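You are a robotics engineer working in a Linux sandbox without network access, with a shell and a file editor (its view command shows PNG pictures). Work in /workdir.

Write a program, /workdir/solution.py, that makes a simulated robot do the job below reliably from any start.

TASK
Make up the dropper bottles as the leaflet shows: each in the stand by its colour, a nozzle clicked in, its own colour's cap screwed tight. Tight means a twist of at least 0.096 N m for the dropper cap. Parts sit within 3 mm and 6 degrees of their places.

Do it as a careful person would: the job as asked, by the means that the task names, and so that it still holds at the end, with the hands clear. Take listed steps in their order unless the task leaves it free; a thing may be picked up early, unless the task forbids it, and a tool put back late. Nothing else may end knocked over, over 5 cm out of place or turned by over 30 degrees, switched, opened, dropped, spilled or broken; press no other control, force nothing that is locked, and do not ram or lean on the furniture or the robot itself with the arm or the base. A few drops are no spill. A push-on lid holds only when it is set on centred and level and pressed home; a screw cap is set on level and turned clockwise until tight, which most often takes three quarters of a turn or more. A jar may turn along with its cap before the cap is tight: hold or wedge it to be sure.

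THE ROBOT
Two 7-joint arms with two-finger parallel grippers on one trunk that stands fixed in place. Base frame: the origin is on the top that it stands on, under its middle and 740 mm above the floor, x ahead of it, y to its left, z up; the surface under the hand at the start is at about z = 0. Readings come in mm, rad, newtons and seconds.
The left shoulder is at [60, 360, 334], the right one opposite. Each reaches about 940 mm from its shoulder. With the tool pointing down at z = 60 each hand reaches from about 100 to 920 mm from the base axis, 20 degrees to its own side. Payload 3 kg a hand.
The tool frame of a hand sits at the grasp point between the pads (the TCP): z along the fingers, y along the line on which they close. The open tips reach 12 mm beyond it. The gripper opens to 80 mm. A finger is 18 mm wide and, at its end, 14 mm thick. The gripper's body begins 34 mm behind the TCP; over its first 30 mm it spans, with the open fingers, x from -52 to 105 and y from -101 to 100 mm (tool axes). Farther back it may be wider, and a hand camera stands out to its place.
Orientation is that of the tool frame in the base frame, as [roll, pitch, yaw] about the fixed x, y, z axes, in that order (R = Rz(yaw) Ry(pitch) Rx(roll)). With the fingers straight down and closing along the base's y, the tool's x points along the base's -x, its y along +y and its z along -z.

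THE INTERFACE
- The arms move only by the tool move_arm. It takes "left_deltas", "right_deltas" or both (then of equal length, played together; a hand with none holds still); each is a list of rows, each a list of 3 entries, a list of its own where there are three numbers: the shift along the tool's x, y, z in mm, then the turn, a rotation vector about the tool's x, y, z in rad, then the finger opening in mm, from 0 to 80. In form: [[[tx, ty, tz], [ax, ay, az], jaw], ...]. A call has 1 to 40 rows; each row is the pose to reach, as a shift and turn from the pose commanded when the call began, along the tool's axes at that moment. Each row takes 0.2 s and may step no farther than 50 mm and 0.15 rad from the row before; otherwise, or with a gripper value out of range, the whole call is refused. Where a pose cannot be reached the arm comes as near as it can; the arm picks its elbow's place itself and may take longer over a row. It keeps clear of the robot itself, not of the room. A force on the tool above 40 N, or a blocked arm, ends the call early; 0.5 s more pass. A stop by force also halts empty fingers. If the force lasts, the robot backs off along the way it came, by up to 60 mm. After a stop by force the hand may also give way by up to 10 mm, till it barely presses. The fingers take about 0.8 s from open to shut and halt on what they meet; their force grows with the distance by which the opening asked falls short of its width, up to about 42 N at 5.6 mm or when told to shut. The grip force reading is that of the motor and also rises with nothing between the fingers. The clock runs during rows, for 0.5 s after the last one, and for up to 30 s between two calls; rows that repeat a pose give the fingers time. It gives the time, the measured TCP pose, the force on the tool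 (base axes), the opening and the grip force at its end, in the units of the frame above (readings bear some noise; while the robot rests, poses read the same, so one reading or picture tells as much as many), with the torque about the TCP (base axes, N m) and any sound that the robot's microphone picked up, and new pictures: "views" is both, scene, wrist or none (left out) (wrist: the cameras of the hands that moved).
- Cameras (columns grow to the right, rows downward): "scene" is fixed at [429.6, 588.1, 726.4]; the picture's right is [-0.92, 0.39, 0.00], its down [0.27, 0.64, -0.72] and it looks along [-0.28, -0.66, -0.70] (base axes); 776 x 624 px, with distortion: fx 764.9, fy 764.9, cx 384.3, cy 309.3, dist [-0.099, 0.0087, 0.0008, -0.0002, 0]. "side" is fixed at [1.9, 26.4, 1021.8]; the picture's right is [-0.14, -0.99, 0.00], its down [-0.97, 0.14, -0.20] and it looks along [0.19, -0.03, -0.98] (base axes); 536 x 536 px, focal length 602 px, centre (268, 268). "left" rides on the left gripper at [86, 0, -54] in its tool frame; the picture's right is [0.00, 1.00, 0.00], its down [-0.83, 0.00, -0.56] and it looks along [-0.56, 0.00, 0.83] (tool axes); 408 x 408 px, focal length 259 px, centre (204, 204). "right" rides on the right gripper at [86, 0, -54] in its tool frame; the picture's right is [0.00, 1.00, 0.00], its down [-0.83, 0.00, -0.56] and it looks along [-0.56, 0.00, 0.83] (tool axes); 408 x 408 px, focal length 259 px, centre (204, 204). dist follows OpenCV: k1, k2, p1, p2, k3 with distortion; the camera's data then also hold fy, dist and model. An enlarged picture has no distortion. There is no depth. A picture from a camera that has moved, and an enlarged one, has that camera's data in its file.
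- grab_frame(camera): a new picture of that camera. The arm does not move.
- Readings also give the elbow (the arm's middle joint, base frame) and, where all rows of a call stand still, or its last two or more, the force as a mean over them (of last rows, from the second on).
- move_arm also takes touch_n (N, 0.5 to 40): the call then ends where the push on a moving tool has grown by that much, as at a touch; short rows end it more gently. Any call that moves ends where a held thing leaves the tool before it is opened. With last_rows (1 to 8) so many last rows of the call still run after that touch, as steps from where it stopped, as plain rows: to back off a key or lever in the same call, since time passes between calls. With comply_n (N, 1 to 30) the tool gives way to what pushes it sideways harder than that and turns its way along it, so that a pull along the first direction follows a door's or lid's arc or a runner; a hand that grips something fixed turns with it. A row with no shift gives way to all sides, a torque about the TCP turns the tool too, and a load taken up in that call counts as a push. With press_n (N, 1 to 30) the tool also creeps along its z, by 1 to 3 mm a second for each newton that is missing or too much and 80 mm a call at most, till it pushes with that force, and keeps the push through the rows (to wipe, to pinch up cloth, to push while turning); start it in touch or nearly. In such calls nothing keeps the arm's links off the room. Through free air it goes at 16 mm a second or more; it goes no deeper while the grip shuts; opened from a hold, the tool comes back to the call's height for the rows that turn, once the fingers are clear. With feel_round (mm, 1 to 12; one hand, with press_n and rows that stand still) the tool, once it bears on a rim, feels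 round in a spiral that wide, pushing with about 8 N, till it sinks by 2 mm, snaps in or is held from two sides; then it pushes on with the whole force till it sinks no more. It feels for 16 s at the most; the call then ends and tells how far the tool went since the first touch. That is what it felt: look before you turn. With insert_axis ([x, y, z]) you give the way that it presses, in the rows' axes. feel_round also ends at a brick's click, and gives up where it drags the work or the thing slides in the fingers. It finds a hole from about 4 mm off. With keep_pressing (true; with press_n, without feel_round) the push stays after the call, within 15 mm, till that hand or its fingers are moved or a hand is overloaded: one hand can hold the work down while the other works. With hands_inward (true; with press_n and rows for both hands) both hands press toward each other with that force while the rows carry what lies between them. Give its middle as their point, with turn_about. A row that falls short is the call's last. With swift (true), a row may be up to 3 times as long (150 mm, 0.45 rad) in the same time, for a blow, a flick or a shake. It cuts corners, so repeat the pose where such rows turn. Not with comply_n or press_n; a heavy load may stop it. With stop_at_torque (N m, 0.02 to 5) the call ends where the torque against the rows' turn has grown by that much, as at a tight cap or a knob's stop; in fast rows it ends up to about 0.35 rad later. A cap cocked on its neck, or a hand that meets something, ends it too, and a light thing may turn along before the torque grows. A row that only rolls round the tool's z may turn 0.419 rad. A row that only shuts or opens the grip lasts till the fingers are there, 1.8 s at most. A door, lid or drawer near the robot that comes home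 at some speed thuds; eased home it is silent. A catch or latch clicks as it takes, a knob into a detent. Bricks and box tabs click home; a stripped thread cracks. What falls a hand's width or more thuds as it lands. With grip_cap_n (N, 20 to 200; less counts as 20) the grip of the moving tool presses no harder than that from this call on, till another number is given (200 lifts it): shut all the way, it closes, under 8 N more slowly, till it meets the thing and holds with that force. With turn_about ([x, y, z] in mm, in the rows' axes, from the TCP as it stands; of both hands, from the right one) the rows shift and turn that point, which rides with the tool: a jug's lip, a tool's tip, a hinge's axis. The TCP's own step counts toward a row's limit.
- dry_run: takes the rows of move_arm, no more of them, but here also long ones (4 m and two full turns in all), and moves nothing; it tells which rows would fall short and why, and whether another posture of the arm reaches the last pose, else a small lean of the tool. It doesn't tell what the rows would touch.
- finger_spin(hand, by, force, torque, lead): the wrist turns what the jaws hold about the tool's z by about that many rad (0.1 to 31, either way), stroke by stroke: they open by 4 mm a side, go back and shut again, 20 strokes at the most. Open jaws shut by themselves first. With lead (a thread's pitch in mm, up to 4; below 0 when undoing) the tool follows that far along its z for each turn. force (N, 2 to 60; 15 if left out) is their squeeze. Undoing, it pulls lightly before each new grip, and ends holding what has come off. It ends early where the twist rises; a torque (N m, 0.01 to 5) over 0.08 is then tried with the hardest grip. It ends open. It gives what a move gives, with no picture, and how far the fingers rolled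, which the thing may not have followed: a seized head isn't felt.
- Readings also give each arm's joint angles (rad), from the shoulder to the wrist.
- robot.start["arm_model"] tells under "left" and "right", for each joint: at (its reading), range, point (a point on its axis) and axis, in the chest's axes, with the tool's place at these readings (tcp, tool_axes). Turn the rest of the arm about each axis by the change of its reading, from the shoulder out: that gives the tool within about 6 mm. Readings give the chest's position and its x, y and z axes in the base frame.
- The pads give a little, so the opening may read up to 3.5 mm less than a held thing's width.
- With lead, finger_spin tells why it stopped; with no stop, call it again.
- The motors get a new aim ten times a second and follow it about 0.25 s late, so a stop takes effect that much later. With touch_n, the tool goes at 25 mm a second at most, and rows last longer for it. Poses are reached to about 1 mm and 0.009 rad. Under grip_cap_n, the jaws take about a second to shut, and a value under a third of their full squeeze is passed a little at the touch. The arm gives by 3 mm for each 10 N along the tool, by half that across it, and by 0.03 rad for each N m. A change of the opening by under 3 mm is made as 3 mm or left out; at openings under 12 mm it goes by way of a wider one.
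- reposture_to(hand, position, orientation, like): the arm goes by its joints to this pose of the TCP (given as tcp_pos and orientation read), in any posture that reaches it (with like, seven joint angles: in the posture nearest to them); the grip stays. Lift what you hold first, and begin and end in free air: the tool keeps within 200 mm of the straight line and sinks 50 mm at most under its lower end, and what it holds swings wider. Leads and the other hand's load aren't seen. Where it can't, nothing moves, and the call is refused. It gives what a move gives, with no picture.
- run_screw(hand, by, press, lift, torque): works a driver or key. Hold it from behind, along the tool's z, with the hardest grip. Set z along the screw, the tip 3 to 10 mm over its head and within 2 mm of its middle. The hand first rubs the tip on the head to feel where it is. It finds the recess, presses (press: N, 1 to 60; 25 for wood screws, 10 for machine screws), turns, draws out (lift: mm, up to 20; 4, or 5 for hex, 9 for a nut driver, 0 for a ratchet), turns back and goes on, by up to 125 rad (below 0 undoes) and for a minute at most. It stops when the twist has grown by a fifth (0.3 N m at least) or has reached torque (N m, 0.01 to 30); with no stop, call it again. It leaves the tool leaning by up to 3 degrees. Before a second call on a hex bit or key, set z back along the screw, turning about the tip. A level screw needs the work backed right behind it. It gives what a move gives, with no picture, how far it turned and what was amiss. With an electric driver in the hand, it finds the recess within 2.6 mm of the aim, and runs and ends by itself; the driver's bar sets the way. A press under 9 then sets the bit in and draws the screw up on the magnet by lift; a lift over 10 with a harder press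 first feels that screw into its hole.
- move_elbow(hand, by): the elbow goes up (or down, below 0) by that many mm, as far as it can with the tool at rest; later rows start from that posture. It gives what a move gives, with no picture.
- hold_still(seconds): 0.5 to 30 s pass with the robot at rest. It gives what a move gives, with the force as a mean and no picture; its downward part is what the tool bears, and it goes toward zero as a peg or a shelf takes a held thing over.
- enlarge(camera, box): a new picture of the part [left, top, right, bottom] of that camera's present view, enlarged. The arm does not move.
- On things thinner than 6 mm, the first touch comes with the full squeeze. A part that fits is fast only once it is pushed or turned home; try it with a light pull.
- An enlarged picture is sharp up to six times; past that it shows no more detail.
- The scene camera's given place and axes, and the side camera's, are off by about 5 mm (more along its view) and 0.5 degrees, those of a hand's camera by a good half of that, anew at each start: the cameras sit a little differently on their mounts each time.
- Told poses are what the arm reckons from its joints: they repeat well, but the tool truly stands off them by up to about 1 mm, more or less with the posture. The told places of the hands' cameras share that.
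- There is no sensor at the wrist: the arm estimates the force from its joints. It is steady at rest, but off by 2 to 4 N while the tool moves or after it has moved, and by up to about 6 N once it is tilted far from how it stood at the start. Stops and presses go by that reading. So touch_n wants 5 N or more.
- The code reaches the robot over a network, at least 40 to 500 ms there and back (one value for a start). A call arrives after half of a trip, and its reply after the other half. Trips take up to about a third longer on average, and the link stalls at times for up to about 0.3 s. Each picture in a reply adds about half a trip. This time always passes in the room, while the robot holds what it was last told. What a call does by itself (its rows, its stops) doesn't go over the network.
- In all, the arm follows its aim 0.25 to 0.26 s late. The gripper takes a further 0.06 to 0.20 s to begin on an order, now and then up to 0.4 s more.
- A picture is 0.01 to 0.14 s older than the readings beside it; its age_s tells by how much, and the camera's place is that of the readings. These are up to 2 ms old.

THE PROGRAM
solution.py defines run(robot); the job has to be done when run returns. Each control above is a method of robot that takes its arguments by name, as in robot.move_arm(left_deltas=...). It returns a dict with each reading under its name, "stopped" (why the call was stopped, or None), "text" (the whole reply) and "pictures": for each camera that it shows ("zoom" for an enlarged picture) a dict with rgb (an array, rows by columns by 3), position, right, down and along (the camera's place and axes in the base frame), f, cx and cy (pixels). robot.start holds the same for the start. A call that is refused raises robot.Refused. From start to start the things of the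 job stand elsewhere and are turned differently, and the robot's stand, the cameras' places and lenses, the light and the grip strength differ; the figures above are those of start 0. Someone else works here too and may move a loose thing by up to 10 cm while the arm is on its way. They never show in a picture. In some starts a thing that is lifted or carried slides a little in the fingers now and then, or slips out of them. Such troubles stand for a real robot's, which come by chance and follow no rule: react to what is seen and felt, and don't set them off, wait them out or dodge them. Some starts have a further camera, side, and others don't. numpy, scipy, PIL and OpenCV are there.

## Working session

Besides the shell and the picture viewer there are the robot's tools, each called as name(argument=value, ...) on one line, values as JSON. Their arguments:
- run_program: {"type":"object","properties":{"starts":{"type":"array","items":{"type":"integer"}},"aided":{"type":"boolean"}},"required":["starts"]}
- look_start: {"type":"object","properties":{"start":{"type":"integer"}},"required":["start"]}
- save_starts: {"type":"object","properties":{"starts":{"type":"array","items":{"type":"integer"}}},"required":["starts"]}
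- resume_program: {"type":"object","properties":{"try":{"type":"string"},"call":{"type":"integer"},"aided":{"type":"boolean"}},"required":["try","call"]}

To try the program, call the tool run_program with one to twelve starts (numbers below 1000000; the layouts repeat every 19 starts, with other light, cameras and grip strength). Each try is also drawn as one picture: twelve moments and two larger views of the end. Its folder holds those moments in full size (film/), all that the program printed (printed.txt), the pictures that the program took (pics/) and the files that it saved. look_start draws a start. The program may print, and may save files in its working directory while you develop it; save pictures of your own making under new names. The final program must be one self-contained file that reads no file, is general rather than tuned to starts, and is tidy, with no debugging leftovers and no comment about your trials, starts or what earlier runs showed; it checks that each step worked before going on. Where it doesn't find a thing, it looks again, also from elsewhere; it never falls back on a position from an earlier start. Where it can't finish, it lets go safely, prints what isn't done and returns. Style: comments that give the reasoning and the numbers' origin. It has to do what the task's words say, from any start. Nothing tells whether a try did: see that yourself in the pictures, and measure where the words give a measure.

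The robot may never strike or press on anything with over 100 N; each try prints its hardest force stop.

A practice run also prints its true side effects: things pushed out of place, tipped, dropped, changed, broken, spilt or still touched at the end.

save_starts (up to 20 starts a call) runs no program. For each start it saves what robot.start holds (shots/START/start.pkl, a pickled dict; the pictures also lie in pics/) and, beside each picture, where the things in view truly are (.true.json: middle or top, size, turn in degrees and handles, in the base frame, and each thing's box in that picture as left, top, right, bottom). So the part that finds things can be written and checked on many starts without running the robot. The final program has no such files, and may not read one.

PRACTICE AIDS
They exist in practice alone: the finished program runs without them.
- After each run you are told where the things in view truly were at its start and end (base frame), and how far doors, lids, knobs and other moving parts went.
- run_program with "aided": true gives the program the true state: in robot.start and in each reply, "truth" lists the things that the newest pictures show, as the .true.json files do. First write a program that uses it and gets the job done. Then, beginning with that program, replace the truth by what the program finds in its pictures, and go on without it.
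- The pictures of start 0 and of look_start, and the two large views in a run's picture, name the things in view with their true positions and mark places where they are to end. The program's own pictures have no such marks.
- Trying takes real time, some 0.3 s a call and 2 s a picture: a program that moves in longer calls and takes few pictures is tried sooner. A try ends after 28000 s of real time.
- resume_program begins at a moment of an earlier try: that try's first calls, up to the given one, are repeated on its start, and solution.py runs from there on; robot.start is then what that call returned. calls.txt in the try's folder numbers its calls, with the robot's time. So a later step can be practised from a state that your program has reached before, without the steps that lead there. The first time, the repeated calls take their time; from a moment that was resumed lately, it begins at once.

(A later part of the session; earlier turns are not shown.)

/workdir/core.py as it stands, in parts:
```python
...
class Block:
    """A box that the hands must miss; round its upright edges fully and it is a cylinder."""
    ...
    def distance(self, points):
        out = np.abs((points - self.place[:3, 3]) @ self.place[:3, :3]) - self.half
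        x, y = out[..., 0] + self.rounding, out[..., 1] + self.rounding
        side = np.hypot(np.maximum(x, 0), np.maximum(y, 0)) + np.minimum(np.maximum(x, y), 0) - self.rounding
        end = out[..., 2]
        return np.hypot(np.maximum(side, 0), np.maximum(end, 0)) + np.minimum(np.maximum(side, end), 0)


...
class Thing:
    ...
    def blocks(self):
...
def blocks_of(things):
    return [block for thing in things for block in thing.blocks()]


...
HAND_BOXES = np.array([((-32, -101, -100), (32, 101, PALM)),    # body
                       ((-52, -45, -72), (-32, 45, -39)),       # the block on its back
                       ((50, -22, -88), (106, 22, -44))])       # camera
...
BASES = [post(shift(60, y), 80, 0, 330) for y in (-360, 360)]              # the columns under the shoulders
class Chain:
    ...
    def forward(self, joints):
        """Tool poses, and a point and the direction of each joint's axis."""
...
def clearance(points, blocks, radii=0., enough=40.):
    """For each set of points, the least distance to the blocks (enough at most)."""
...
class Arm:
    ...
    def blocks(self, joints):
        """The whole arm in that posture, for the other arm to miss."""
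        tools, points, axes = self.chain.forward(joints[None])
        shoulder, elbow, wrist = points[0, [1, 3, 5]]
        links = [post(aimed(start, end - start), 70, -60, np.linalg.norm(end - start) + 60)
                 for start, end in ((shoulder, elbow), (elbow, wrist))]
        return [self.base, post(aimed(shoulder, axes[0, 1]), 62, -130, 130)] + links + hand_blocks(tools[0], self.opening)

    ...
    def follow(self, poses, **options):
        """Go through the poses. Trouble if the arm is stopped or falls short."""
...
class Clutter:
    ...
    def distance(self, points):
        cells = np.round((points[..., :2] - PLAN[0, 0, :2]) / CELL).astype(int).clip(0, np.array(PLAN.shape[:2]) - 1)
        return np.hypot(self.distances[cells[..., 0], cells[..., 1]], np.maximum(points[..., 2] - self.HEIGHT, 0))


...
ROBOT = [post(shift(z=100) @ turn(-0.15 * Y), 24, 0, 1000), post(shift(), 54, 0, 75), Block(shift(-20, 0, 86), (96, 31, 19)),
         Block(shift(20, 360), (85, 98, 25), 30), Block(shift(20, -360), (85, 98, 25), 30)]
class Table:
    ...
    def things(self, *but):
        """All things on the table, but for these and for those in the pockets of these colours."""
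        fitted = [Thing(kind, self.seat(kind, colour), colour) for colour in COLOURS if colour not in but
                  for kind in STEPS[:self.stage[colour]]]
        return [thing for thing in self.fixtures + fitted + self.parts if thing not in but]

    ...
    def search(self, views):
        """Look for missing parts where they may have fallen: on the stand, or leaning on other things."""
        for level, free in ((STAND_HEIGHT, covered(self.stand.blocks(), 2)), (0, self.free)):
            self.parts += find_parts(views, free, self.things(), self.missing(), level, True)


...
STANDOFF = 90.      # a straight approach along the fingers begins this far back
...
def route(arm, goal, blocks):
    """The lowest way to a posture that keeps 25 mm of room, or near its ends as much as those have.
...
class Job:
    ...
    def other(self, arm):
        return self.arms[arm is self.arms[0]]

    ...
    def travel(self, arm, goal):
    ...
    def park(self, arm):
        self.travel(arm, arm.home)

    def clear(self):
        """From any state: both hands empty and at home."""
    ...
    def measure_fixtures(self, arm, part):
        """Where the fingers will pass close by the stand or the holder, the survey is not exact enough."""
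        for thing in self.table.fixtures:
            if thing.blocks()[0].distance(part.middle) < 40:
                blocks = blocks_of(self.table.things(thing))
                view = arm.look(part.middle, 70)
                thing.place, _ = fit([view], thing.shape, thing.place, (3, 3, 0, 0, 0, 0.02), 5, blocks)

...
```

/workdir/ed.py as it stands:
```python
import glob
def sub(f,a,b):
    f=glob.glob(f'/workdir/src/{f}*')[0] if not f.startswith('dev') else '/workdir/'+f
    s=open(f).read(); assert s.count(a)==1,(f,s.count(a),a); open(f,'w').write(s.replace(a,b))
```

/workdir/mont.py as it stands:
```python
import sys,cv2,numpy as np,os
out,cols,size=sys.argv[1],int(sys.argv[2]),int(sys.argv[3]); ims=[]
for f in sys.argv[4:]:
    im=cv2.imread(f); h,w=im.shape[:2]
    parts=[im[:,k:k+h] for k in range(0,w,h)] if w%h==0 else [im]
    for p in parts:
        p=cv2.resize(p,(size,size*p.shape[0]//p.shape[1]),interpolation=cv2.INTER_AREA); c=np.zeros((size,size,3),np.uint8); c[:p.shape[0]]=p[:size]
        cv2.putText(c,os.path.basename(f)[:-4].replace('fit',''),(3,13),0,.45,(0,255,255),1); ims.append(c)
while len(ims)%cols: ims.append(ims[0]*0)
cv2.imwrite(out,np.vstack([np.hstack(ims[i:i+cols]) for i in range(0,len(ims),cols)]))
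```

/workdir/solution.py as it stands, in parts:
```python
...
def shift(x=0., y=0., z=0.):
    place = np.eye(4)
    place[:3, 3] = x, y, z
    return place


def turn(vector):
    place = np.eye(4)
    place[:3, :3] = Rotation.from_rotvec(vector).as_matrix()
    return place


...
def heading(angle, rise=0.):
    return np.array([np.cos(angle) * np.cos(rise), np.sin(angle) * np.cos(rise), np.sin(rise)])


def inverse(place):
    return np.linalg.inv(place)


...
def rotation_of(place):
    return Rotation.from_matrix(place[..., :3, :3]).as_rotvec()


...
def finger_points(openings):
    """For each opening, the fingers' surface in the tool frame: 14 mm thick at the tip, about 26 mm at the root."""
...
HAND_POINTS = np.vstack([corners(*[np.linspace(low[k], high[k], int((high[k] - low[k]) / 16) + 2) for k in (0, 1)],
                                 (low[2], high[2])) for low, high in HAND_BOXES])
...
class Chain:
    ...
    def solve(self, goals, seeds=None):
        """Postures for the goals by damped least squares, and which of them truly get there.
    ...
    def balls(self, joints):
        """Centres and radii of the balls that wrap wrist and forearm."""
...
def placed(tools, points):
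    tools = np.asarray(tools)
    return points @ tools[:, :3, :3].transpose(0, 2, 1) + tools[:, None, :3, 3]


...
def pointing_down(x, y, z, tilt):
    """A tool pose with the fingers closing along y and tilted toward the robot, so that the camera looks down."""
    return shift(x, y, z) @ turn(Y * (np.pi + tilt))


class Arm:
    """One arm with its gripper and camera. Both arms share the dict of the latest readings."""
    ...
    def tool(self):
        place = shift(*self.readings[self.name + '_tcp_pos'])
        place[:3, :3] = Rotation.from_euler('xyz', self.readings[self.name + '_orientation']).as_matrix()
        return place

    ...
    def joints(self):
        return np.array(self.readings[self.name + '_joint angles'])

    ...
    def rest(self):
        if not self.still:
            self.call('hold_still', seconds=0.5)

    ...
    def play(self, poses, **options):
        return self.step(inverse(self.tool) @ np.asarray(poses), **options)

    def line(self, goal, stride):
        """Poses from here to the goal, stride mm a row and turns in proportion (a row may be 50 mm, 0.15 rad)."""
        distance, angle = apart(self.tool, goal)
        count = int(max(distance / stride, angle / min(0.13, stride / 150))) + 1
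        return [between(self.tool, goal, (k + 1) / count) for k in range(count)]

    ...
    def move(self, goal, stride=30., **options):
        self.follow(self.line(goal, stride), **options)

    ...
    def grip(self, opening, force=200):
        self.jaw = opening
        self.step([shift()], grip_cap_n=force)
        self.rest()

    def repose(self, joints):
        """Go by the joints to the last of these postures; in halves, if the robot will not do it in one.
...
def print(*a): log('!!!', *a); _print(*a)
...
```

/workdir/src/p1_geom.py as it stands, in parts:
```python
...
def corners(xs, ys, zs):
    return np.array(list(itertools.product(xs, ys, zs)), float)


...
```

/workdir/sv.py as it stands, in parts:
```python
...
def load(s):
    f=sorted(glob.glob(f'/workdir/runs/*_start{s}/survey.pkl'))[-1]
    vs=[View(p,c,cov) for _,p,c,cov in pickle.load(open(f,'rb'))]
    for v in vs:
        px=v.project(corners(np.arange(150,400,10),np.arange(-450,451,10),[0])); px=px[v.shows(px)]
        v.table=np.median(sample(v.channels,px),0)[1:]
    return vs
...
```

```bash
cd /workdir && python brief.py q 039_start2 039_start3 | grep -v refuses | cut -c1-200
```

```text
== 039_start22
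  SURVEY missing []
41 nozzle r move c3.5 PUT_DOWN
95 red cap l move c0.3 (resting cap #6 0.46)
  !!! the red cap is no longer where it was; looking again
  SURVEY missing []
146 yellow bottle r fit c0.3
  !!! the yellow bottle slipped out of the right hand; looking again
  SURVEY missing [('bottle', 'yellow')] RESUME (look_at_seat neck #10 0.47) (look_at_seat neck #11 0.35)
  !!! the yellow bottle is not home; looking again
  SURVEY missing [('bottle', 'yellow')] RESUME (look_at_seat neck #12 0.42) (look_at_seat neck #13 0.31)
  !!! the yellow bottle is not home; looking again
  SURVEY missing [('bottle', 'yellow')] RESUME (look_at_seat neck #14 0.39) missing [] RESUME
366 blue bottle r fit c0.3
448 yellow bottle l fit L c4.4 PUT_DOWN
494 yellow bottle r fit c0.3
  !!! the yellow bottle slipped out of the right hand; looking again
  SURVEY missing [] RESUME
561 yellow bottle r fit c5.2 PUT_DOWN
  !!! the yellow bottle slipped out of the right hand; looking again
  SURVEY missing []
642 yellow bottle r move c0.2 PUT_DOWN
699 yellow bottle r fit c3.6 PUT_DOWN
749 red bottle r fit c2.3
817 yellow bottle r fit c1.3
898 nozzle l give c0.3
1004 nozzle l give c0.5
1110 nozzle r give c1.9
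1217 blue cap l give c0.4
  !!! the blue cap cannot be taken as planned; planning anew
1231 blue cap l give c2.1
  !!! the left arm fell short by 22 mm and 0.00 rad; planning anew
1251 yellow cap l give c4.2 w25.2 w25.4 z97.3m.88 w25.3 T5.08 z95.3m.85 w25.3 T4.78 z92.7m.88 w25.4 T4.88 z89.9m.89 w25.2 T1.20! z89.8m.88
1464 blue cap l give c4.7
  !!! the left arm fell short by 21 mm and 0.00 rad; planning anew
1490 blue cap l move c0.4 w25.1 PUT_DOWN
1548 red cap l give c0.3 w24.7 w25.0 z97.6m.97 w25.1 T4.99 z95.3m.84 w25.4 T4.70 z92.9m.88 w25.1 T4.69 z90.7m.97 w25.3 T1.09! z90.3m.82
1770 blue cap r give c2.6 w24.7 w25.0 z97.6m.93 w25.4 T4.97 z95.1m.79 w25.1 T4.68 z92.9m.84 w25.4 T4.47 z90.2m.82 w25.0 T0.27! z89.9m.98
  !!! All three bottles are made up.
END 1585.7105333805084
== 039_start23
  SURVEY missing []
60 nozzle l move L c0.3 PUT_DOWN
  !!! the nozzle slipped out of the left hand; looking again
  SURVEY missing []
157 yellow cap l move c0.7 w25.1 PUT_DOWN
229 blue bottle r fit c0.3
299 yellow bottle r fit c0.9
367 red bottle r fit c1.3
444 nozzle l give c0.3
558 nozzle l give c2.1
684 nozzle l give c2.7
830 red cap l give c0.6 w25.1 w25.4 z98.1m.93 w25.4 T5.00 z95.6m.85 w25.4 T4.70 z93.3m.76 w25.4 T4.79 z91.0m.97 w25.4 T0.87! z90.4m.99
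1066 blue cap l give c2.1 w25.1 w25.4 z98.2m.76 w25.1 T4.98 z95.7m.90 w25.4 T4.68 z93.2m.90 w25.4 T4.69 z90.8m.93 w25.4 T0.88! z90.7m.88
1329 yellow cap r give c3.7 w24.8 w24.8 z97.4m.81 w25.1 T5.01 z95.6m.81 w25.4 T5.01 z93.2m.85 w25.1 T5.00 z90.5m.82 w25.4 T1.16! z89.9m.86
  !!! All three bottles are made up.
END 1133.5501701831818
== 039_start26
  SURVEY missing []
36 blue bottle r fit c0.3
97 yellow bottle r fit c0.2
147 red bottle r fit c0.3
203 nozzle l give c0.4
299 nozzle l give c0.8
403 nozzle r fit c3.2
464 red cap l give c0.3 w25.2 w25.7 z97.2m.88 w25.4 T5.08 z95.1m.86 w25.2 T4.80 z92.6m.89 w25.4 T4.78 z90.5m.96 w25.4 T0.79! z90.0m.92
661 blue cap l give c0.3 w25.2 w25.4 z97.1m.93 w25.7 T4.99 z95.1m.88 w25.0 T4.99 z92.6m.93 w25.2 T4.97 z90.3m.91 w25.4 T0.92! z89.6m.92
853 yellow cap l give c2.8
  !!! the left arm fell short by 22 mm and 0.08 rad; planning anew
872 yellow cap l give c5.5
  !!! the left arm fell short by 23 mm and 0.00 rad; planning anew
891 yellow cap l give c5.8
  !!! the left arm fell short by 23 mm and 0.09 rad; planning anew
904 yellow cap l give c8.5
  !!! the left arm fell short by 24 mm and 0.00 rad; planning anew
922 yellow cap l move c2.6
  !!! the left arm fell short by 49 mm and 0.00 rad; looking again
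  SURVEY missing []
961 yellow cap l move c3.0
  !!! the left arm fell short by 49 mm and 0.10 rad; planning anew
986 yellow cap l move c3.2
  !!! the left arm fell short by 19 mm and 0.02 rad; planning anew
1000 yellow cap l move c3.2
  !!! the left arm fell short by 44 mm and 0.10 rad; planning anew
1014 yellow cap l move c3.3 w43.0 PUT_DOWN
  !!! the yellow cap slipped out of the left hand; looking again
  SURVEY missing []
1075 yellow cap l give c0.6 w24.7 w25.0 z96.9m.80 w25.4 T5.10 z94.8m.89 w25.0 T4.99 z92.3m.79 w25.2 T4.98 z90.1m.83 w25.4 T0.65! z89.8m.79
  !!! All three bottles are made up.
END 1010.5468029975891
== 039_start34
  SURVEY missing []
75 nozzle r move c2.4 PUT_DOWN
149 yellow cap l move c6.9 w42.9 PUT_DOWN
203 nozzle r move c3.7 PUT_DOWN
264 blue bottle r fit c0.3
389 yellow bottle r fit c0.3
466 red bottle r fit c5.6 (resting bottle #27 0.54)
582 nozzle l give c0.2 (look_at_seat neck #38 0.48)
729 nozzle l give c0.3 (look_at_seat neck #48 0.54)
886 nozzle l give c0.3
1038 blue cap l give c0.3 w25.0 w25.6 z97.8m.93 w25.6 T5.00 z95.9m.91 w25.0 T4.47 z93.2m.89 w25.6 T4.48 z91.1m.93 w25.0 T0.71! z90.7m.94
1286 red cap l give c0.4 w25.0 w25.6 z98.8m.92 w25.3 T4.99 z95.8m.96 w25.3 T4.58 z93.5m.97 w25.0 T4.60 z91.0m.96 w25.3 T0.32! z91.m.92
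1546 yellow cap l give c2.0
  !!! the left arm fell short by 47 mm and 0.00 rad; planning anew
1577 yellow cap l give c4.8 w25.0 w25.0 z97.9m.91 w25.6 T4.99 z95.5m.92 w25.0 T4.47 z93.1m.94 w25.6 T4.58 z90.8m.82 w25.0 T0.50! z91.2m.74
  !!! All three bottles are made up.
END 1287.6491289138794
== 039_start37
  SURVEY missing []
47 nozzle l move c0.3 PUT_DOWN
105 nozzle l move c3.0 (fixtures holder #6 0.50) PUT_DOWN (resting nozzle #10 0.41)
149 blue bottle r fit c0.5
214 yellow bottle l fit c0.3
284 red bottle r fit c0.3
351 nozzle r give c0.3
471 nozzle r give c2.0
590 nozzle l give c1.9
715 blue cap l give c0.5 w25.0 w25.6 z97.5m.95 w25.4 T5.09 z95.4m.79 w25.2 T5.00 z92.8m.89 w25.4 T5.00 z90.8m.94 w25.6 T0.94! z89.8m.90
922 red cap r give c2.5 w25.0 w25.6 z97.6m.94 w25.2 T4.99 z95.4m.84 w25.4 T5.00 z92.9m.89 w25.0 T4.90 z90.3m.96 w25.4 T0.25! z89.9m.98
1129 yellow cap l give c1.8 w25.2 w25.6 z97.2m.84 w25.6 T5.08 z94.9m.88 w24.8 T4.99 z92.4m.87 w25.6 T4.97 z90.2m.88 w25.0 T0.77! z90.0m.88
  !!! All three bottles are made up.
END 1022.1731956005096
```

```bash
cd /workdir && for s in 22 26 34; do echo == $s; grep -B6 -A0 "fell short" runs/039_start$s/log.txt | grep -E "out of reach|fell short" | sed -E 's/ F=.*row [0-9]+: / /' | cut -c1-190 | awk '/fell short/{print prev; print $0} {prev=$0}'; grep -E "^TAKE" runs/039_start$s/log.txt | grep -E "left" | grep cap | cut -c1-170; done
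```

```text
== 22
      1247.1 l move_arm 3 {'touch_n': 10.0} p=[260.9, -318.3, 83.0] the arm would meet the robot's body; short by 7.0 mm and 0.0 rad)"]
!!! the left arm fell short by 22 mm and 0.00 rad; planning anew
      1485.9 l move_arm 3 {'touch_n': 10.0} p=[261.6, -317.8, 83.0] the arm would meet the robot's body; short by 6.0 mm and 0.0 rad)"]
!!! the left arm fell short by 21 mm and 0.00 rad; planning anew
TAKE t=95 real=82 red cap at [ 402.26 -242.49   12.14] axis [-0.99 -0.16 -0.  ] leans=False left move open=38 cost=0.3
TAKE t=1217 real=896 blue cap at [ 271.5  -318.64   12.12] axis [-0.99  0.12  0.  ] leans=False left give open=38 cost=0.4
TAKE t=1231 real=902 blue cap at [ 269.7  -319.07   12.47] axis [ 0.99 -0.12 -0.  ] leans=False left give open=38 cost=2.1
TAKE t=1251 real=911 yellow cap at [ 189.84 -293.41   12.7 ] axis [-0.99  0.16  0.  ] leans=False left give open=38 cost=4.2
TAKE t=1464 real=1100 blue cap at [ 272.52 -319.31   12.46] axis [ 0.99 -0.12 -0.  ] leans=False left give open=38 cost=4.7
TAKE t=1490 real=1113 blue cap at [ 270.76 -319.01   13.27] axis [ 0.99 -0.12  0.  ] leans=False left move open=38 cost=0.4
TAKE t=1548 real=1143 red cap at [ 323.62 -323.98   12.71] axis [ 0.38 -0.93 -0.  ] leans=False left give open=38 cost=0.3
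== 26
      867.1 l move_arm 11  p=[254.0, -270.7, 118.6] the arm would meet the other arm; short by 9.0 mm and 0.035 rad)']
!!! the left arm fell short by 22 mm and 0.08 rad; planning anew
      883.8 l move_arm 3 {'touch_n': 10.0} p=[251.7, -312.7, 78.0] the arm would meet the robot's body; short by 8.0 mm and 0.0 rad)"]
!!! the left arm fell short by 23 mm and 0.00 rad; planning anew
      900.0 l move_arm 11  p=[255.1, -269.3, 118.9] the arm would meet the other arm; short by 11.0 mm and 0.035 rad)']
!!! the left arm fell short by 23 mm and 0.09 rad; planning anew
      916.1 l move_arm 3 {'touch_n': 10.0} p=[251.6, -312.5, 78.5] the arm would meet the robot's body; short by 8.0 mm and 0.0 rad)"]
!!! the left arm fell short by 24 mm and 0.00 rad; planning anew
      936.4 l move_arm 3 {'touch_n': 10.0} p=[239.6, -265.4, 109.6] the arm would meet the robot's body; short by 16.0 mm and 0.0 rad)"]
!!! the left arm fell short by 49 mm and 0.00 rad; looking again
      981.2 l move_arm 3 {'touch_n': 10.0} p=[233.6, -258.1, 109.6] the arm would meet the robot's body; short by 16.0 mm and 0.035 rad)"]
!!! the left arm fell short by 49 mm and 0.10 rad; planning anew
      996.9 l move_arm 9  p=[257.7, -286.7, 112.7] the arm would meet the other arm; short by 4.0 mm and 0.0 rad)']
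!!! the left arm fell short by 19 mm and 0.02 rad; planning anew
      1010.0 l move_arm 3 {'touch_n': 10.0} p=[222.2, -243.3, 100.5] the arm would meet the robot's body; short by 13.0 mm and 0.035 rad)"]
!!! the left arm fell short by 44 mm and 0.10 rad; planning anew
TAKE t=464 real=348 red cap at [ 373.33 -278.32   12.55] axis [ 0.62 -0.79 -0.  ] leans=False left give open=38 cost=0.3
TAKE t=661 real=529 blue cap at [ 246.93 -202.55   12.9 ] axis [-0.22 -0.98 -0.  ] leans=False left give open=38 cost=0.3
TAKE t=853 real=699 yellow cap at [ 233.13 -268.54   12.73] axis [-0.39  0.92  0.  ] leans=False left give open=38 cost=2.8
TAKE t=872 real=707 yellow cap at [ 233.13 -268.54   12.73] axis [-0.39  0.92  0.  ] leans=False left give open=38 cost=5.5
TAKE t=891 real=717 yellow cap at [ 233.08 -268.22   12.67] axis [-0.39  0.92 -0.  ] leans=False left give open=38 cost=5.8
TAKE t=904 real=723 yellow cap at [ 233.08 -268.22   12.67] axis [-0.39  0.92 -0.  ] leans=False left give open=38 cost=8.5
TAKE t=922 real=734 yellow cap at [ 232.9  -268.57   12.55] axis [-0.39  0.92 -0.  ] leans=False left move open=38 cost=2.6
TAKE t=961 real=767 yellow cap at [ 233.18 -268.5    12.48] axis [-0.39  0.92 -0.  ] leans=False left move open=38 cost=3.0
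TAKE t=986 real=780 yellow cap at [ 232.68 -268.42   12.3 ] axis [-0.39  0.92 -0.  ] leans=False left move open=38 cost=3.2
TAKE t=1000 real=787 yellow cap at [ 232.68 -268.42   12.3 ] axis [-0.39  0.92 -0.  ] leans=False left move open=38 cost=3.2
TAKE t=1014 real=795 yellow cap at [ 233.42 -268.84   12.32] axis [-0.39  0.92 -0.  ] leans=False left move open=55 cost=3.3
TAKE t=1075 real=837 yellow cap at [ 306.12 -380.73   12.54] axis [-0.38  0.93  0.  ] leans=False left give open=38 cost=0.6
== 34
      1571.1 l move_arm 3 {'touch_n': 10.0} p=[228.7, -246.3, 108.4] the arm would meet the robot's body; short by 16.0 mm and 0.0 rad)"]
!!! the left arm fell short by 47 mm and 0.00 rad; planning anew
TAKE t=149 real=100 yellow cap at [110.15 -21.22  12.43] axis [ 0.05  1.   -0.  ] leans=False left move open=55 cost=6.9
TAKE t=1038 real=680 blue cap at [ 179.72 -106.29   12.18] axis [-0.98 -0.19  0.  ] leans=False left give open=38 cost=0.3
TAKE t=1286 real=859 red cap at [428.63 -87.58  12.31] axis [-1.    0.01 -0.  ] leans=False left give open=38 cost=0.4
TAKE t=1546 real=1042 yellow cap at [ 221.39 -238.41   13.08] axis [-0.67  0.74  0.  ] leans=False left give open=38 cost=2.0
TAKE t=1577 real=1054 yellow cap at [ 221.76 -237.85   12.92] axis [-0.67  0.74  0.  ] leans=False left give open=38 cost=4.8
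```

```bash
cd /workdir && cp solution.py /tmp/sol_039.py && cat build.py && cat > dev/guard.py <<'EOF'
def run(robot):
    import pickle, re
    np.set_printoptions(precision=2, suppress=True, linewidth=170)
    R = pickle.load(open('/workdir/runs/039_start19/readings.pkl', 'rb')); R.update(robot.hold_still(seconds=0.5))
    L, Rr = Arm(robot, 'left', R), Arm(robot, 'right', R)
    out = {'stop': L.joints}
    b, r = L.chain.balls(L.joints[None]); print('at stop: max x of balls', (b[0, :, 0] + r).round(), 'hand', placed([L.tool], HAND_POINTS)[..., 0].max())
    L.move(shift(-100, 0, 0) @ L.tool)
    L.repose(np.array([L.home]))
    L.grip(0)
    L.repose(L.chain.solve([pointing_down(480, 150, 450, -1.0)])[0])
    L.play(L.line(shift(220) @ L.tool, 8), touch_n=7); L.rest()
    print('wall touch', L.tool[:3, 3], placed([L.tool], finger_points(0))[..., 0].max(), L.force)
    L.move(shift(-150) @ L.tool)
    L.grip(38)
    rng = np.random.default_rng(0); data = []
    for yaw in (0, 1.2, -1.2, 2.4, -2.4):
        L.repose(L.chain.solve([pointing_down(350, -100, 380, 0) @ turn(Z * yaw)])[0])
        L.repose(L.chain.solve([pointing_down(340, -200, 150, 0) @ turn(Z * yaw)], L.joints)[0]); L.rest()
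        for k in range(90):
            a = rng.uniform(-0.2, 1.5)
            far = shift(60 + 290 * np.cos(a), -360 + 290 * np.sin(a), rng.uniform(10, 150))
            tilt = rng.normal(0, 0.25, 3) * (1, 1, 0) * (k % 2)
            far[:3, :3] = (turn(tilt) @ L.tool @ turn(Z * rng.uniform(-0.6, 0.6)))[:3, :3]
            poses = [far] + [shift(*-heading(a) * d) @ far for d in range(5, 200, 5)]
            steps = inverse(L.tool) @ np.array(poses)
            rows = [[s[:3, 3].tolist(), rotation_of(s).tolist(), 38.] for s in steps]
            try: t = robot.dry_run(left_deltas=rows)['text']
            except robot.Refused as e: t = str(e)
            if k < 1 and yaw == 0: print(t[:900])
            data.append((L.joints, Rr.joints, np.array(poses), t))
    out['data'] = data
    pickle.dump(out, open('guard.pkl', 'wb'))
EOF
python build.py guard
```

```text
import sys,glob
parts=[open(f).read().rstrip('\n') for f in sorted(glob.glob('/workdir/src/p*.py'))]
text='\n\n\n'.join(parts)+'\n'
open('/workdir/core.py','w').write(text)
for name in sys.argv[1:]: text+='\n\n'+open(f'/workdir/dev/{name}.py').read()
open('/workdir/solution.py','w').write(text)
print(len(text.split('\n')),'lines')
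2119 lines
```

resume_program(try="039_start19", call=74)

```text
start 19: the program ran to its end; ended at 128 s after 476 calls; force stops 1, the hardest at 40 N; side effects: none; picture: runs/040_start19/film.png
truly, at the start (base frame, mm): bottle stand middle [172.0, 28.0, 13.0], turned 131.0 degrees; paint bottle middle [129.0, 237.0, 39.0], turned 61.0 degrees; paint bottle middle [321.0, 211.0, 39.0], turned 42.0 degrees; paint bottle middle [238.0, 222.0, 39.0], turned -115.0 degrees; dropper nozzle middle [138.0, -169.0, 6.0], turned 164.0 degrees; dropper cap middle [357.0, -293.0, 13.0], turned -48.0 degrees; dropper nozzle middle [327.0, -87.0, 6.0], turned 26.0 degrees; dropper cap middle [257.0, -365.0, 13.0], turned 110.0 degrees; dropper nozzle middle [367.0, -227.0, 6.0], turned -22.0 degrees; dropper cap middle [253.0, -273.0, 13.0], turned 103.0 degrees; dropper leaflet middle [503.0, 30.0, 133.0], turned -89.0 degrees; paint pot middle [530.0, -470.0, 44.0], turned -93.0 degrees; box lid middle [495.0, 460.0, 147.0], turned -90.0 degrees; paint pot middle [480.0, -560.0, 44.0], turned -66.0 degrees; nozzle holder middle [213.0, -195.0, 8.0], turned -86.0 degrees; storage box middle [495.0, 460.0, 76.0], turned -90.0 degrees
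truly, at the end (base frame, mm): bottle stand middle [172.0, 28.0, 13.0], turned 131.0 degrees; paint bottle middle [129.0, 237.0, 39.0], turned 61.0 degrees; paint bottle middle [321.0, 211.0, 39.0], turned 42.0 degrees; paint bottle middle [238.0, 222.0, 39.0], turned -115.0 degrees; dropper nozzle middle [138.0, -169.0, 6.0], turned 164.0 degrees; dropper cap middle [357.0, -293.0, 13.0], turned -48.0 degrees; dropper nozzle middle [327.0, -87.0, 6.0], turned 26.0 degrees; dropper cap middle [257.0, -365.0, 13.0], turned 110.0 degrees; dropper nozzle middle [367.0, -227.0, 6.0], turned -22.0 degrees; dropper cap middle [253.0, -273.0, 13.0], turned 103.0 degrees; nozzle holder middle [213.0, -195.0, 8.0], turned -86.0 degrees; dropper leaflet middle [503.0, 30.0, 133.0], turned -89.0 degrees; paint pot middle [530.0, -470.0, 44.0], turned -93.0 degrees; paint pot middle [480.0, -560.0, 44.0], turned -66.0 degrees
at stop: max x of balls [624. 635. 644. 584. 488. 387. 296. 220.] hand 617.1544830430611
wall touch [634.7 149.9 449.7] 649.6844502502233 [0.7 0.7 0.6]
left hand would fall short: row 19, 20, 21, 22, 23, 24, 25, 26, 27, 28, 29, 30, 31, 32, 33, 34, 35, 36, 37, 38, 39, 40 (row 19: the arm would meet the robot's body; short by 6.0 mm and 0.0 rad; no clear posture reaches the last pose from here)
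```

```bash
cd /workdir && cat > t_guard.py <<'EOF'
from sv import *
import re
R=pickle.load(open('runs/039_start19/readings.pkl','rb'))
L,Rr=Arm(None,'left',R),Arm(None,'right',R)
D=pickle.load(open('runs/040_start19/guard.pkl','rb'))['data']
rows=[]
for ql,qr,poses,t in D:
    m=re.search(r'\(row (\d+): ([^;]*); short by ([\d.]+) mm and ([\d.]+)',t)
    if not m: rows.append(('none',None,None,qr)); continue
    k=int(m[1])-1
    if k==0: rows.append(('first '+m[2],None,None,qr)); continue
    q=L.chain.solve([poses[0]],ql)[0]; q=L.chain.solve([poses[k]],q)[0][0]
    rows.append((m[2],poses[k],q,qr))
print(Counter(r[0] for r in rows))
pickle.dump(rows,open('v/guard_rows.pkl','wb'))
for why in ("the arm would meet the robot's body",'the arm would meet the other arm'):
    out=[]
    for w,T,q,qr in rows:
        if w!=why: continue
        hand=placed([T],HAND_POINTS)[0]; d=BASES[0].distance(hand); i=d.argmin()
        ob=Rr.blocks(qr)
        b,r=L.chain.balls(q[None])
        out.append([d[i],*HAND_POINTS[i],hand[i,2],np.degrees(np.arctan2(hand[i,1]+360,hand[i,0]-60)),clearance(b,ob,r,200.)[0],clearance(hand[None],ob[1:],0,200.)[0]])
    out=np.array(out); print(why,len(out)); np.set_printoptions(precision=0,suppress=True,linewidth=170)
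    print(np.percentile(out[:,[0,6,7]],[0,10,50,90,100],axis=0).T)
    print(out[np.argsort(-out[:,0])][::max(len(out)//22,1)])
EOF
python t_guard.py
```

```text
Counter({"the arm would meet the robot's body": 213, 'the arm would meet the other arm': 179, "first the arm would meet the robot's body": 30, 'first the arm is stretched': 16, 'first the arm would meet the other arm': 9, 'first joint 7 at its end (1 is at the shoulder)': 3})
the arm would meet the robot's body 213
[[-16.   3.  10.  20. 127.]
 [-45. -14.   9.  42. 113.]
 [ 14.  76. 122. 164. 198.]]
[[ 127.  -32. -101.  -34.   54.  100.   98.  174.]
 [  23.  -52.  -15.  -39.   61.   15.    6.  167.]
 [  21.  -52.    0.  -39.  131.    8.   -8.  123.]
 [  19.   -6.  101. -100.  149.   58.    9.  124.]
 [  19.    6. -101. -100.  195.   66.   -1.   77.]
 [  18.  -19. -101.  -34.  105.   59.   -0.  101.]
 [  17.  106.   22.  -88.  141.   -3.   18.  154.]
 [  16.   32. -101. -100.  137.   65.   12.  137.]
 [  14.  106.  -22.  -88.  166.   70.   -2.  105.]
 [  13.  106.  -22.  -88.  138.   70.    4.  134.]
 [  12.  106.  -22.  -88.  127.   14.  -12.  156.]
 [  11.   32. -101. -100.  172.   24.   -4.   85.]
 [  10.  -32.  101. -100.  153.  -40.  -17.  134.]
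 [   9.  -32. -101.  -34.   87.   43.    7.  128.]
 [   9.  -32. -101. -100.   89.   -5.   13.  198.]
 [   8.   32. -101. -100.  122.   61.    4.  151.]
 [   7.  -32. -101.  -34.   92.   33.  -12.  127.]
 [   6.  -32. -101.  -34.  108.   70.  -11.   98.]
 [   5.   32. -101. -100.  164.   32.   -3.  121.]
 [   5.   32. -101.  -34.   95.    6.   15.  131.]
 [   4.  -32.  101. -100.  134.    4.   23.  154.]
 [   3.  -32.  101. -100.  196.  -31.   -8.   96.]
 [   2.  -32. -101.  -34.  116.   58.   40.   94.]
 [  -3.  -32. -101.  -34.   80.   90.   43.  128.]]
the arm would meet the other arm 179
[[-34. -24.  13.  54.  99.]
 [-45. -32. -11.  21.  38.]
 [ 12.  37.  77. 134. 176.]]
[[  99.  -52.  -15.  -72.  150.   68.   -8.  112.]
 [  67.   32.  101.  -34.  131.   -3.   22.  127.]
 [  56.  -52.   45.  -72.  131.   76.   -5.  114.]
 [  50.  106.   22.  -44.  113.   32.   27.  113.]
 [  42.  -32. -101. -100.  155.   54.  -17.  116.]
 [  34.  -52.   45.  -39.   90.   54.  -23.  122.]
 [  29.  -52.   15.  -39.  187.   83.  -14.   27.]
 [  25.  106.   22.  -44.  111.   25.   12.  115.]
 [  22.  -32. -101.  -34.  102.    9.   21.  131.]
 [  19.  106.   22.  -44.   62.   20.   18.  142.]
 [  16.   32. -101. -100.  165.   76.   -9.  105.]
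 [  13.  -52.  -15.  -39.  150.   49.  -24.   62.]
 [   9.  -32.  101.  -34.  129.   66.   -2.   77.]
 [   7.  -32.  101. -100.  159.    4.    5.  133.]
 [   5.  -32. -101.  -34.   80.   26.   -2.  139.]
 [   4.  -32. -101.  -34.   81.   81.  -19.  106.]
 [   0.  106.  -22.  -88.  234.   84.  -12.   36.]
 [  -4.  -52.  -45.  -39.  174.   49.  -34.   37.]
 [ -12.  106.  -22.  -88.  230.   73.  -43.   40.]
 [ -16.   -6.  101. -100.  220.   25.  -21.   59.]
 [ -23.  106.  -22.  -44.  187.    5.    1.   57.]
 [ -28.  106.   22.  -44.  182.    8.  -15.   66.]
 [ -30.  106.  -22.  -44.  184.   28.    3.   67.]]
```

```bash
cd /workdir && sed -n 1,98p src/p1_geom.py | grep -n -A22 "class Block" && cat > t_guard2.py <<'EOF'
from sv import *
R=pickle.load(open('runs/039_start19/readings.pkl','rb'))
L,Rr=Arm(None,'left',R),Arm(None,'right',R)
rows=pickle.load(open('v/guard_rows.pkl','rb'))
np.set_printoptions(precision=0,suppress=True,linewidth=170)
B=[(T,q) for w,T,q,qr in rows if w=="the arm would meet the robot's body"]
O=[(T,q) for w,T,q,qr in rows if w=="the arm would meet the other arm"]
qr=rows[0][3]; t,p,ax=Rr.chain.forward(qr[None]); print(qr.round(2).tolist(),p[0],ax[0,1].round(2).tolist())
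def seg(P,a,b):
    d=b-a; s=np.clip(((P-a)@d)/(d@d),0,1); return np.linalg.norm(P-a-s[...,None]*d,axis=-1)
TB=np.array([T for T,q in B]); TO=np.array([T for T,q in O]); QO=np.array([q for T,q in O])
def handpts(r):
    out=[]
    for lo,hi in HAND_BOXES:
        rr=np.minimum(r,(hi-lo)/2); lo2,hi2=lo+rr,hi-rr
        out.append(corners(*[np.linspace(lo2[k],hi2[k],int((hi[k]-lo[k])/16)+2) for k in range(3)]))
    return np.vstack(out)
def gb(x,T):
    P=placed(T,handpts(abs(x[0]))); return (np.hypot(P[...,0]-60-x[1],P[...,1]+360)-x[2]-x[3]*(P[...,2]-100)/100).min(1)
r=least_squares(lambda x:gb(x,TB),[10,0,100,0],loss='soft_l1',f_scale=4); print('base',r.x,np.percentile(r.fun,[2,10,50,90,98]))
# which ball is nearest, for the other arm
tools,pts,axes=L.chain.forward(QO); b,rad=L.chain.balls(QO)
ob=Rr.blocks(qr)[:4]
d=np.array([bl.distance(b)-rad for bl in ob])  # block, case, ball
print(Counter(np.unravel_index(d[:,i].argmin(),d[:,i].shape) for i in range(len(QO))))
sh,a2,el=p[0,1],ax[0,1],p[0,3]
def go(x):
    W=np.stack([placed(tools,np.array([[0,0,z]]))[:,0] for z in (-135,-175,-225,-260)],1)
    w6=pts[:,5]; a6=axes[:,5]
    H=np.stack([w6+a6*s for s in (x[4],x[5],0)],1)
    F=np.stack([w6+s*(pts[:,3]-w6) for s in (.25,.5)],1)
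    hand=placed(tools,handpts(15))
    P=np.concatenate([W,H,F,hand],1); r=np.r_[[x[0]]*2,[x[1]]*2,[x[2]]*3,[x[3]]*2,[15]*hand.shape[1]]
    return np.min([seg(P,sh-a2*x[6],sh+a2*x[7])-x[8]-r,seg(P,sh-Z*180,sh)-x[9]-r,seg(P,sh,el)-x[10]-r],(0,2))
x0=np.array([50,50,55,60,-30,30,60,60,80,80,80.])
r=least_squares(lambda x:np.r_[go(x),(x-x0)/20],x0,loss='soft_l1',f_scale=4); print('other',r.x,np.percentile(r.fun[:len(QO)],[2,10,50,90,98]))
EOF
python t_guard2.py
```

```text
83:class Block:
84-    """A box that the hands must miss; round its upright edges fully and it is a cylinder."""
85-
86-    def __init__(self, place, half, rounding=0.):
87-        self.place, self.half, self.rounding = place, np.array(half, float), rounding
88-
89-    def distance(self, points):
90-        out = np.abs((points - self.place[:3, 3]) @ self.place[:3, :3]) - self.half
91-        x, y = out[..., 0] + self.rounding, out[..., 1] + self.rounding
92-        side = np.hypot(np.maximum(x, 0), np.maximum(y, 0)) + np.minimum(np.maximum(x, y), 0) - self.rounding
93-        end = out[..., 2]
94-        return np.hypot(np.maximum(side, 0), np.maximum(end, 0)) + np.minimum(np.maximum(side, end), 0)
95-
96-
97-def post(place, radius, low, high):
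98-    return Block(place @ shift(z=(low + high) / 2), (radius, radius, (high - low) / 2), radius)
[-0.11, -0.64, -0.01, 2.2, -0.04, 1.88, -0.12] [[  60. -360.  334.]
 [  60. -360.  334.]
 [-129. -340.  587.]
 [ -63. -347.  636.]
 [ 318. -390.  723.]
 [ 318. -390.  723.]
 [ 370. -400.  595.]] [0.11, 0.99, 0.0]
base [ 13.  -1. 108.  -4.] [-13.  -7.  -0.   7.  46.]
Counter({(np.int64(1), np.int64(3)): 68, (np.int64(1), np.int64(2)): 51, (np.int64(1), np.int64(1)): 31, (np.int64(1), np.int64(4)): 26, (np.int64(1), np.int64(0)): 2, (np.int64(0), np.int64(3)): 1})
other [ 67.  60. 119.  60.   0.  12.  60. 126.   4.  64.  61.] [-24. -13.  -0.  28.  49.]
```

```bash
cd /workdir && python mont.py /tmp/m.png 4 300 runs/039_start22/fit01[0-4]*.jpg runs/039_start34/fit038*.jpg runs/039_start34/fit048*.jpg runs/039_start22/fit006*.jpg && grep -E "look_at_seat neck" runs/039_start*/log.txt | grep -o "match=[0-9.]*" | sort | tr '\n' ' ' | sed 's/match=//g'; cat src/p2*.py | sed -n 1,111p
```

```text
0.31 0.35 0.39 0.42 0.47 0.48 0.54 0.58 0.65 0.75 0.79 0.80 0.83 0.83 0.83 0.85 0.85 0.86 0.87 0.88 0.89 0.89 0.90 0.91 0.91 0.91 0.91 0.91 0.92 0.92 0.93 0.93 0.95 0.96 1.00 # ---------------------------------------------------------------- the things of the job
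# All sizes were measured by fitting outlines to enlarged pictures of the parts.

COLOURS = ('red', 'yellow', 'blue')
STEPS = ('bottle', 'nozzle', 'cap')     # the parts, in the leaflet's order

# Nozzle: origin in the flange's underside, z toward the tip.
PLUG_RADIUS, PLUG_LENGTH, FLANGE_RADIUS, FLANGE_HEIGHT, NOZZLE_RADIUS, NOZZLE_TIP = 5.85, 7., 8.35, 2., 6.05, 26.
NOZZLE_RISE = -0.27             # of its axis when it lies on flange and tip
# Cap: origin in the middle, z toward the closed end.
CAP_RADIUS, CAP_HALF, CAP_BORE = 13., 21.5, 9.
# Bottle: origin in the middle of its foot. Its wall is clear, so what shows is the paint within.
BOTTLE_HALF, PAINT_HALF, BOTTLE_HEIGHT, NECK_RADIUS = 17., 16.25, 77.9, 8.55
# Stand: origin under its middle, x along the row of pockets, y from the dots to the pockets.
STAND_HALF, STAND_HEIGHT, PITCH, DOT_Y, POCKET_Y, POCKET_FLOOR = (105., 43.), 26., 64., -28., 9., 3.9
# Nozzle holder: origin under its middle, x along its three holes.
HOLDER_HALF, HOLDER_HEIGHT, HOLE_PITCH = (67.5, 25.), 16., 45.
# Leaflet: an A3 sheet that leans back; origin in the middle of its lower edge, x away from the robot.
LEAFLET_HALF, LEAFLET_LENGTH, LEAFLET_LEAN = 210., 297., 0.52


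class Shape:
    """A solid as convex pieces. Marks are convex too, but lie on it in plain view."""

    def __init__(self, pieces, marks=()):
        self.pieces, self.marks = list(pieces), list(marks)
        points = np.vstack(self.pieces + self.marks)
        self.middle = (points.min(0) + points.max(0)) / 2
        self.radius = np.linalg.norm(points - self.middle, axis=1).max()


NOZZLE = Shape([lathe((PLUG_RADIUS - 1, -PLUG_LENGTH), (PLUG_RADIUS, 1.2 - PLUG_LENGTH), (PLUG_RADIUS, 0)),
                lathe((FLANGE_RADIUS, 0), (FLANGE_RADIUS, FLANGE_HEIGHT)),
                lathe((NOZZLE_RADIUS, FLANGE_HEIGHT), (NOZZLE_RADIUS, 11), (2.45, 17)),
                lathe((2.45, 17), (1.35, NOZZLE_TIP))])
CAP = Shape([lathe((CAP_RADIUS - 0.5, -CAP_HALF), (CAP_RADIUS, 0.5 - CAP_HALF), (CAP_RADIUS, CAP_HALF - 1.6),
                   (CAP_RADIUS - 0.5, CAP_HALF - 0.5), (CAP_RADIUS - 1.6, CAP_HALF))])
NECK = Shape([], [lathe((NECK_RADIUS, 65.5), (NECK_RADIUS, BOTTLE_HEIGHT))])
BOTTLE = Shape([lathe((0.2, 0, PAINT_HALF - 3.3), (3.1, 3.3, PAINT_HALF), (3.1, 54.2, PAINT_HALF),
                      (0.7, 56.6, PAINT_HALF - 2.4)),
                lathe((15.8, 56.6), (NECK_RADIUS, 65.5))], NECK.marks)
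STAND = Shape([lathe((1, 0, STAND_HALF), (1, STAND_HEIGHT, STAND_HALF))],
              [ring(7.5, STAND_HEIGHT) + (k * PITCH, DOT_Y, 0) for k in (-1, 0, 1)])
HOLDER = Shape([lathe((0.5, 0, HOLDER_HALF), (0.5, HOLDER_HEIGHT, HOLDER_HALF))])
LEAFLET = Shape([carry(turn(Y * LEAFLET_LEAN), corners([0], (-LEAFLET_HALF, LEAFLET_HALF), (0, LEAFLET_LENGTH)) - (4, 0, 0))])
SHAPES = {'nozzle': NOZZLE, 'cap': CAP, 'bottle': BOTTLE, 'stand': STAND, 'holder': HOLDER, 'leaflet': LEAFLET}


def resting(kind, spot, level, azimuth, rise):
    """A part's pose with its middle over the spot, its axis along that heading and its lowest point on the level."""
    part = Thing(kind, turn(Z * azimuth) @ turn(Y * (np.pi / 2 - rise)))
    return shift(*spot[:2] - part.middle[:2], level - part.lowest) @ part.place


class Thing:
    """leans: it does not lie or stand in its plain way, so its height and slant have to be measured too."""

    def __init__(self, kind, place, colour=None, leans=False):
        self.kind, self.place, self.colour, self.leans, self.shape = kind, place, colour, leans, SHAPES[kind]

    def __str__(self):
        return f'{self.colour} {self.kind}' if self.colour else self.kind

    def at(self, place):
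        return Thing(self.kind, place, self.colour)

    def set_upright(self):
        return self.at(shift(*self.middle[:2]))

    def laid_flat(self):
        return self.at(resting(self.kind, self.middle, 0, self.azimuth, NOZZLE_RISE if self.kind == 'nozzle' else 0))

    @property
    def middle(self):
        return carry(self.place, self.shape.middle)

    @property
    def axis(self):
        return self.place[:3, 2]

    @property
    def azimuth(self):
        return np.arctan2(self.axis[1], self.axis[0])

    @property
    def points(self):
        return carry(self.place, np.vstack(self.shape.pieces))

    @property
    def lowest(self):
        wall = (BOTTLE_HALF - PAINT_HALF) * np.hypot(*self.axis[:2]) * (self.kind == 'bottle')
        return self.points[:, 2].min() - wall

    def blocks(self):
        place = self.place
        if self.kind == 'nozzle':
            return [post(place, NOZZLE_RADIUS, -PLUG_LENGTH, 14), post(place, FLANGE_RADIUS, 0, FLANGE_HEIGHT),
                    post(place, 3, 14, NOZZLE_TIP)]
        if self.kind == 'cap':
            return [post(place, CAP_RADIUS, -CAP_HALF, CAP_HALF)]
        if self.kind == 'bottle':
            return [Block(place @ shift(z=29), (BOTTLE_HALF, BOTTLE_HALF, 29), 4), post(place, 9, 58, BOTTLE_HEIGHT)]
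        if self.kind == 'leaflet':      # the sheet, a little steeper to be safe, and its foot behind it
            return [Block(place @ turn(Y * (LEAFLET_LEAN - 0.03)) @ shift(55, 0, 150), (60, LEAFLET_HALF + 2, 155)),
                    Block(place @ shift(95), (100, LEAFLET_HALF + 2, 3))]
        half, height = (STAND_HALF, STAND_HEIGHT) if self.kind == 'stand' else (HOLDER_HALF, HOLDER_HEIGHT)
        return [Block(place @ shift(z=height / 2), (*half, height / 2))]


def blocks_of(things):
    return [block for thing in things for block in thing.blocks()]
```

View /tmp/m.png

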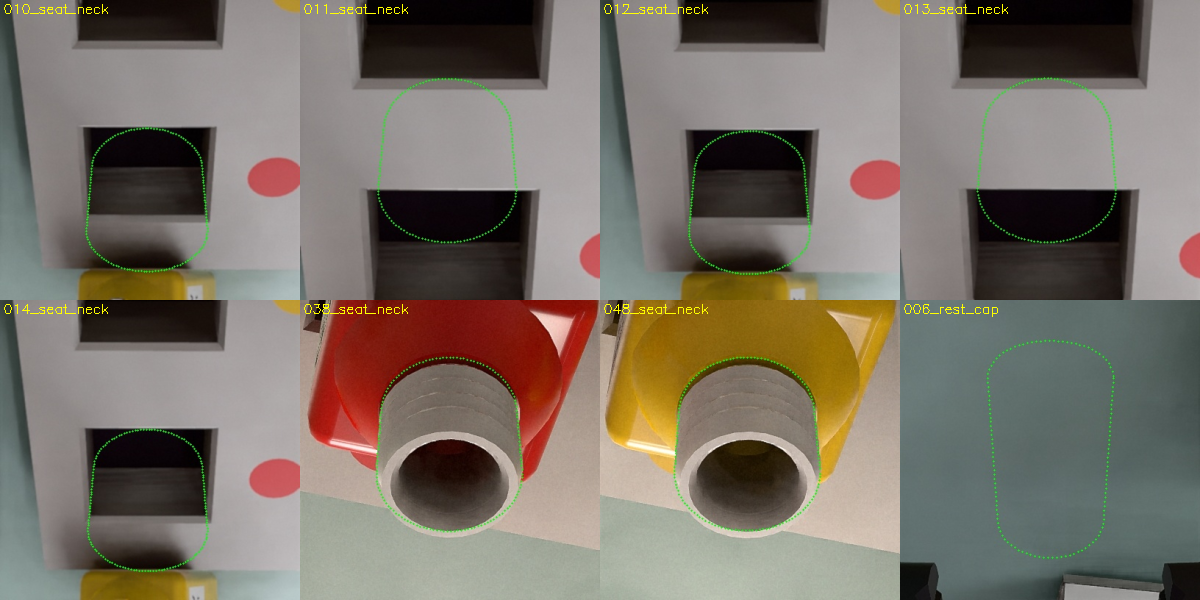

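```bash
cd /workdir && cat > /tmp/e2.py <<'EOF'
from ed import sub
sub('p5', '''        seen = [self.clutter] + blocks_of([self.leaflet] + self.things(*but)) if self.leaflet else []
        return ROBOT + self.bumps + seen
''', '''        """A wall stands 45 mm or more behind the leaflet. Until that is found, it counts from as near as it can be."""
        seen = [self.clutter] + blocks_of([self.leaflet] + self.things(*but)) if self.leaflet else []
        wall = self.leaflet.place[0, 3] + 215 if self.leaflet else 620
        return ROBOT + self.bumps + seen + [Block(shift(wall + 500), (500, 2000, 2000))]
''')
sub('p7', '((450, 240, 400, 0.65), (270, -30, 340, 0.4))', '((400, 240, 400, 0.55), (270, -30, 340, 0.4))')
sub('p7', '''        legs, level = route(arm, goal, blocks)
        for joints, tools in legs:
            try:
                arm.follow(tools) if level else arm.repose(joints)
''', '''        legs, level = route(arm, goal, blocks)
        for joints, tools in legs:
            arm.trail.append(joints)
            try:
                arm.follow(tools) if level else arm.repose(joints)
''')
sub('p7', '''    def park(self, arm):
        self.travel(arm, arm.home)
''', '''    def park(self, arm):
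        """If no way home is free from here, an empty hand goes back along the way it came until one is."""
        for joints in arm.trail[::-1] + [None]:
            try:
                self.travel(arm, arm.home)
                break
            except Changed:
                if arm.load or joints is None:
                    raise
                arm.repose(joints[np.abs(joints - arm.joints).sum(1).argmin()::-1])
        arm.trail.clear()
''')
sub('p4', '''        self.still = False
        self.sounds = \'\'
''', '''        self.trail = []                         # the legs that it has gone since it left home
        self.still = False
        self.sounds = \'\'
''')
sub('p7', '''        self.park(self.other(arm))
        self.travel(arm, way.joints)
        arm.grip(grasp.opening)
        arm.exit = arm.tool
        self.measure_fixtures(arm, part)
        for back in (STANDOFF, 45, 16):
''', '''        self.park(self.other(arm))
        self.travel(arm, way.joints)
        arm.grip(grasp.opening)
        arm.exit = arm.tool
        self.measure_fixtures(arm, part)
        for back in (STANDOFF, 45, 16):
''')
sub('p7', '''                if changes > 4:
                    raise
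                print(f'{change}; planning anew')
''', '''                if changes > 4:
                    raise
                print(f'{change}; planning anew')
''')
sub('p6', '''    costs = np.maximum(70 - low, 0) / 8 + (150 - high) / 20 + np.linalg.norm(spots - part.middle, axis=1) / 150
''', '''    costs = np.maximum(70 - low, 0) / 8 + (150 - high) / 20 + np.linalg.norm(spots - part.middle, axis=1) / 150
    costs += (190 - clearance(spots[:, None], BASES, enough=190.)) / 10     # nearer, the robot's guard may halt the arm
''')
sub('p7', '''        arm.rest()
        if not stopped:     # take the push out, or the hand would sink once it opens
''', '''        arm.rest()
        if not stopped:     # take the push out, or the hand would sink once it opens
''')
EOF
PYTHONPATH=.:$PYTHONPATH python /tmp/e2.py; sed -n 1,312p src/p3_vision.py | grep -n "def " 
```

```text
6:    def __init__(self, picture, camera, covers=(), table=(0, 0)):
19:    def depth(self, points):
22:    def project(self, points):
26:    def scale(self, point):
30:    def ray(self, pixels):
34:    def on_level(self, pixels, height):
38:    def hull(self, points):
43:    def shows(self, pixels, margin=2):
50:    def hidden(self, points, blocks):
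64:    def likeness(self, colour):
89:def ramp(values, low, high):
93:def sample(image, pixels):
100:def sides(hull):
106:def outside(hull, pixels):
113:def outline(view, shape, place, blocks=()):
138:def find_edges(image, pixels, normals, reach):
160:def fit(views, shape, place, spread=FLAT, reach=3., blocks=(), axes=np.eye(3)):
199:def support(views, shape, place, blocks=()):
212:def sweep(view, likeness, shape, places, radius):
250:def finger_lines(opening):
263:def calibrate(shots):
268:    def lines_in(view, opening, margin):
284:    def seat(errors):
287:    def openings(errors):
303:        def misses(errors):
```

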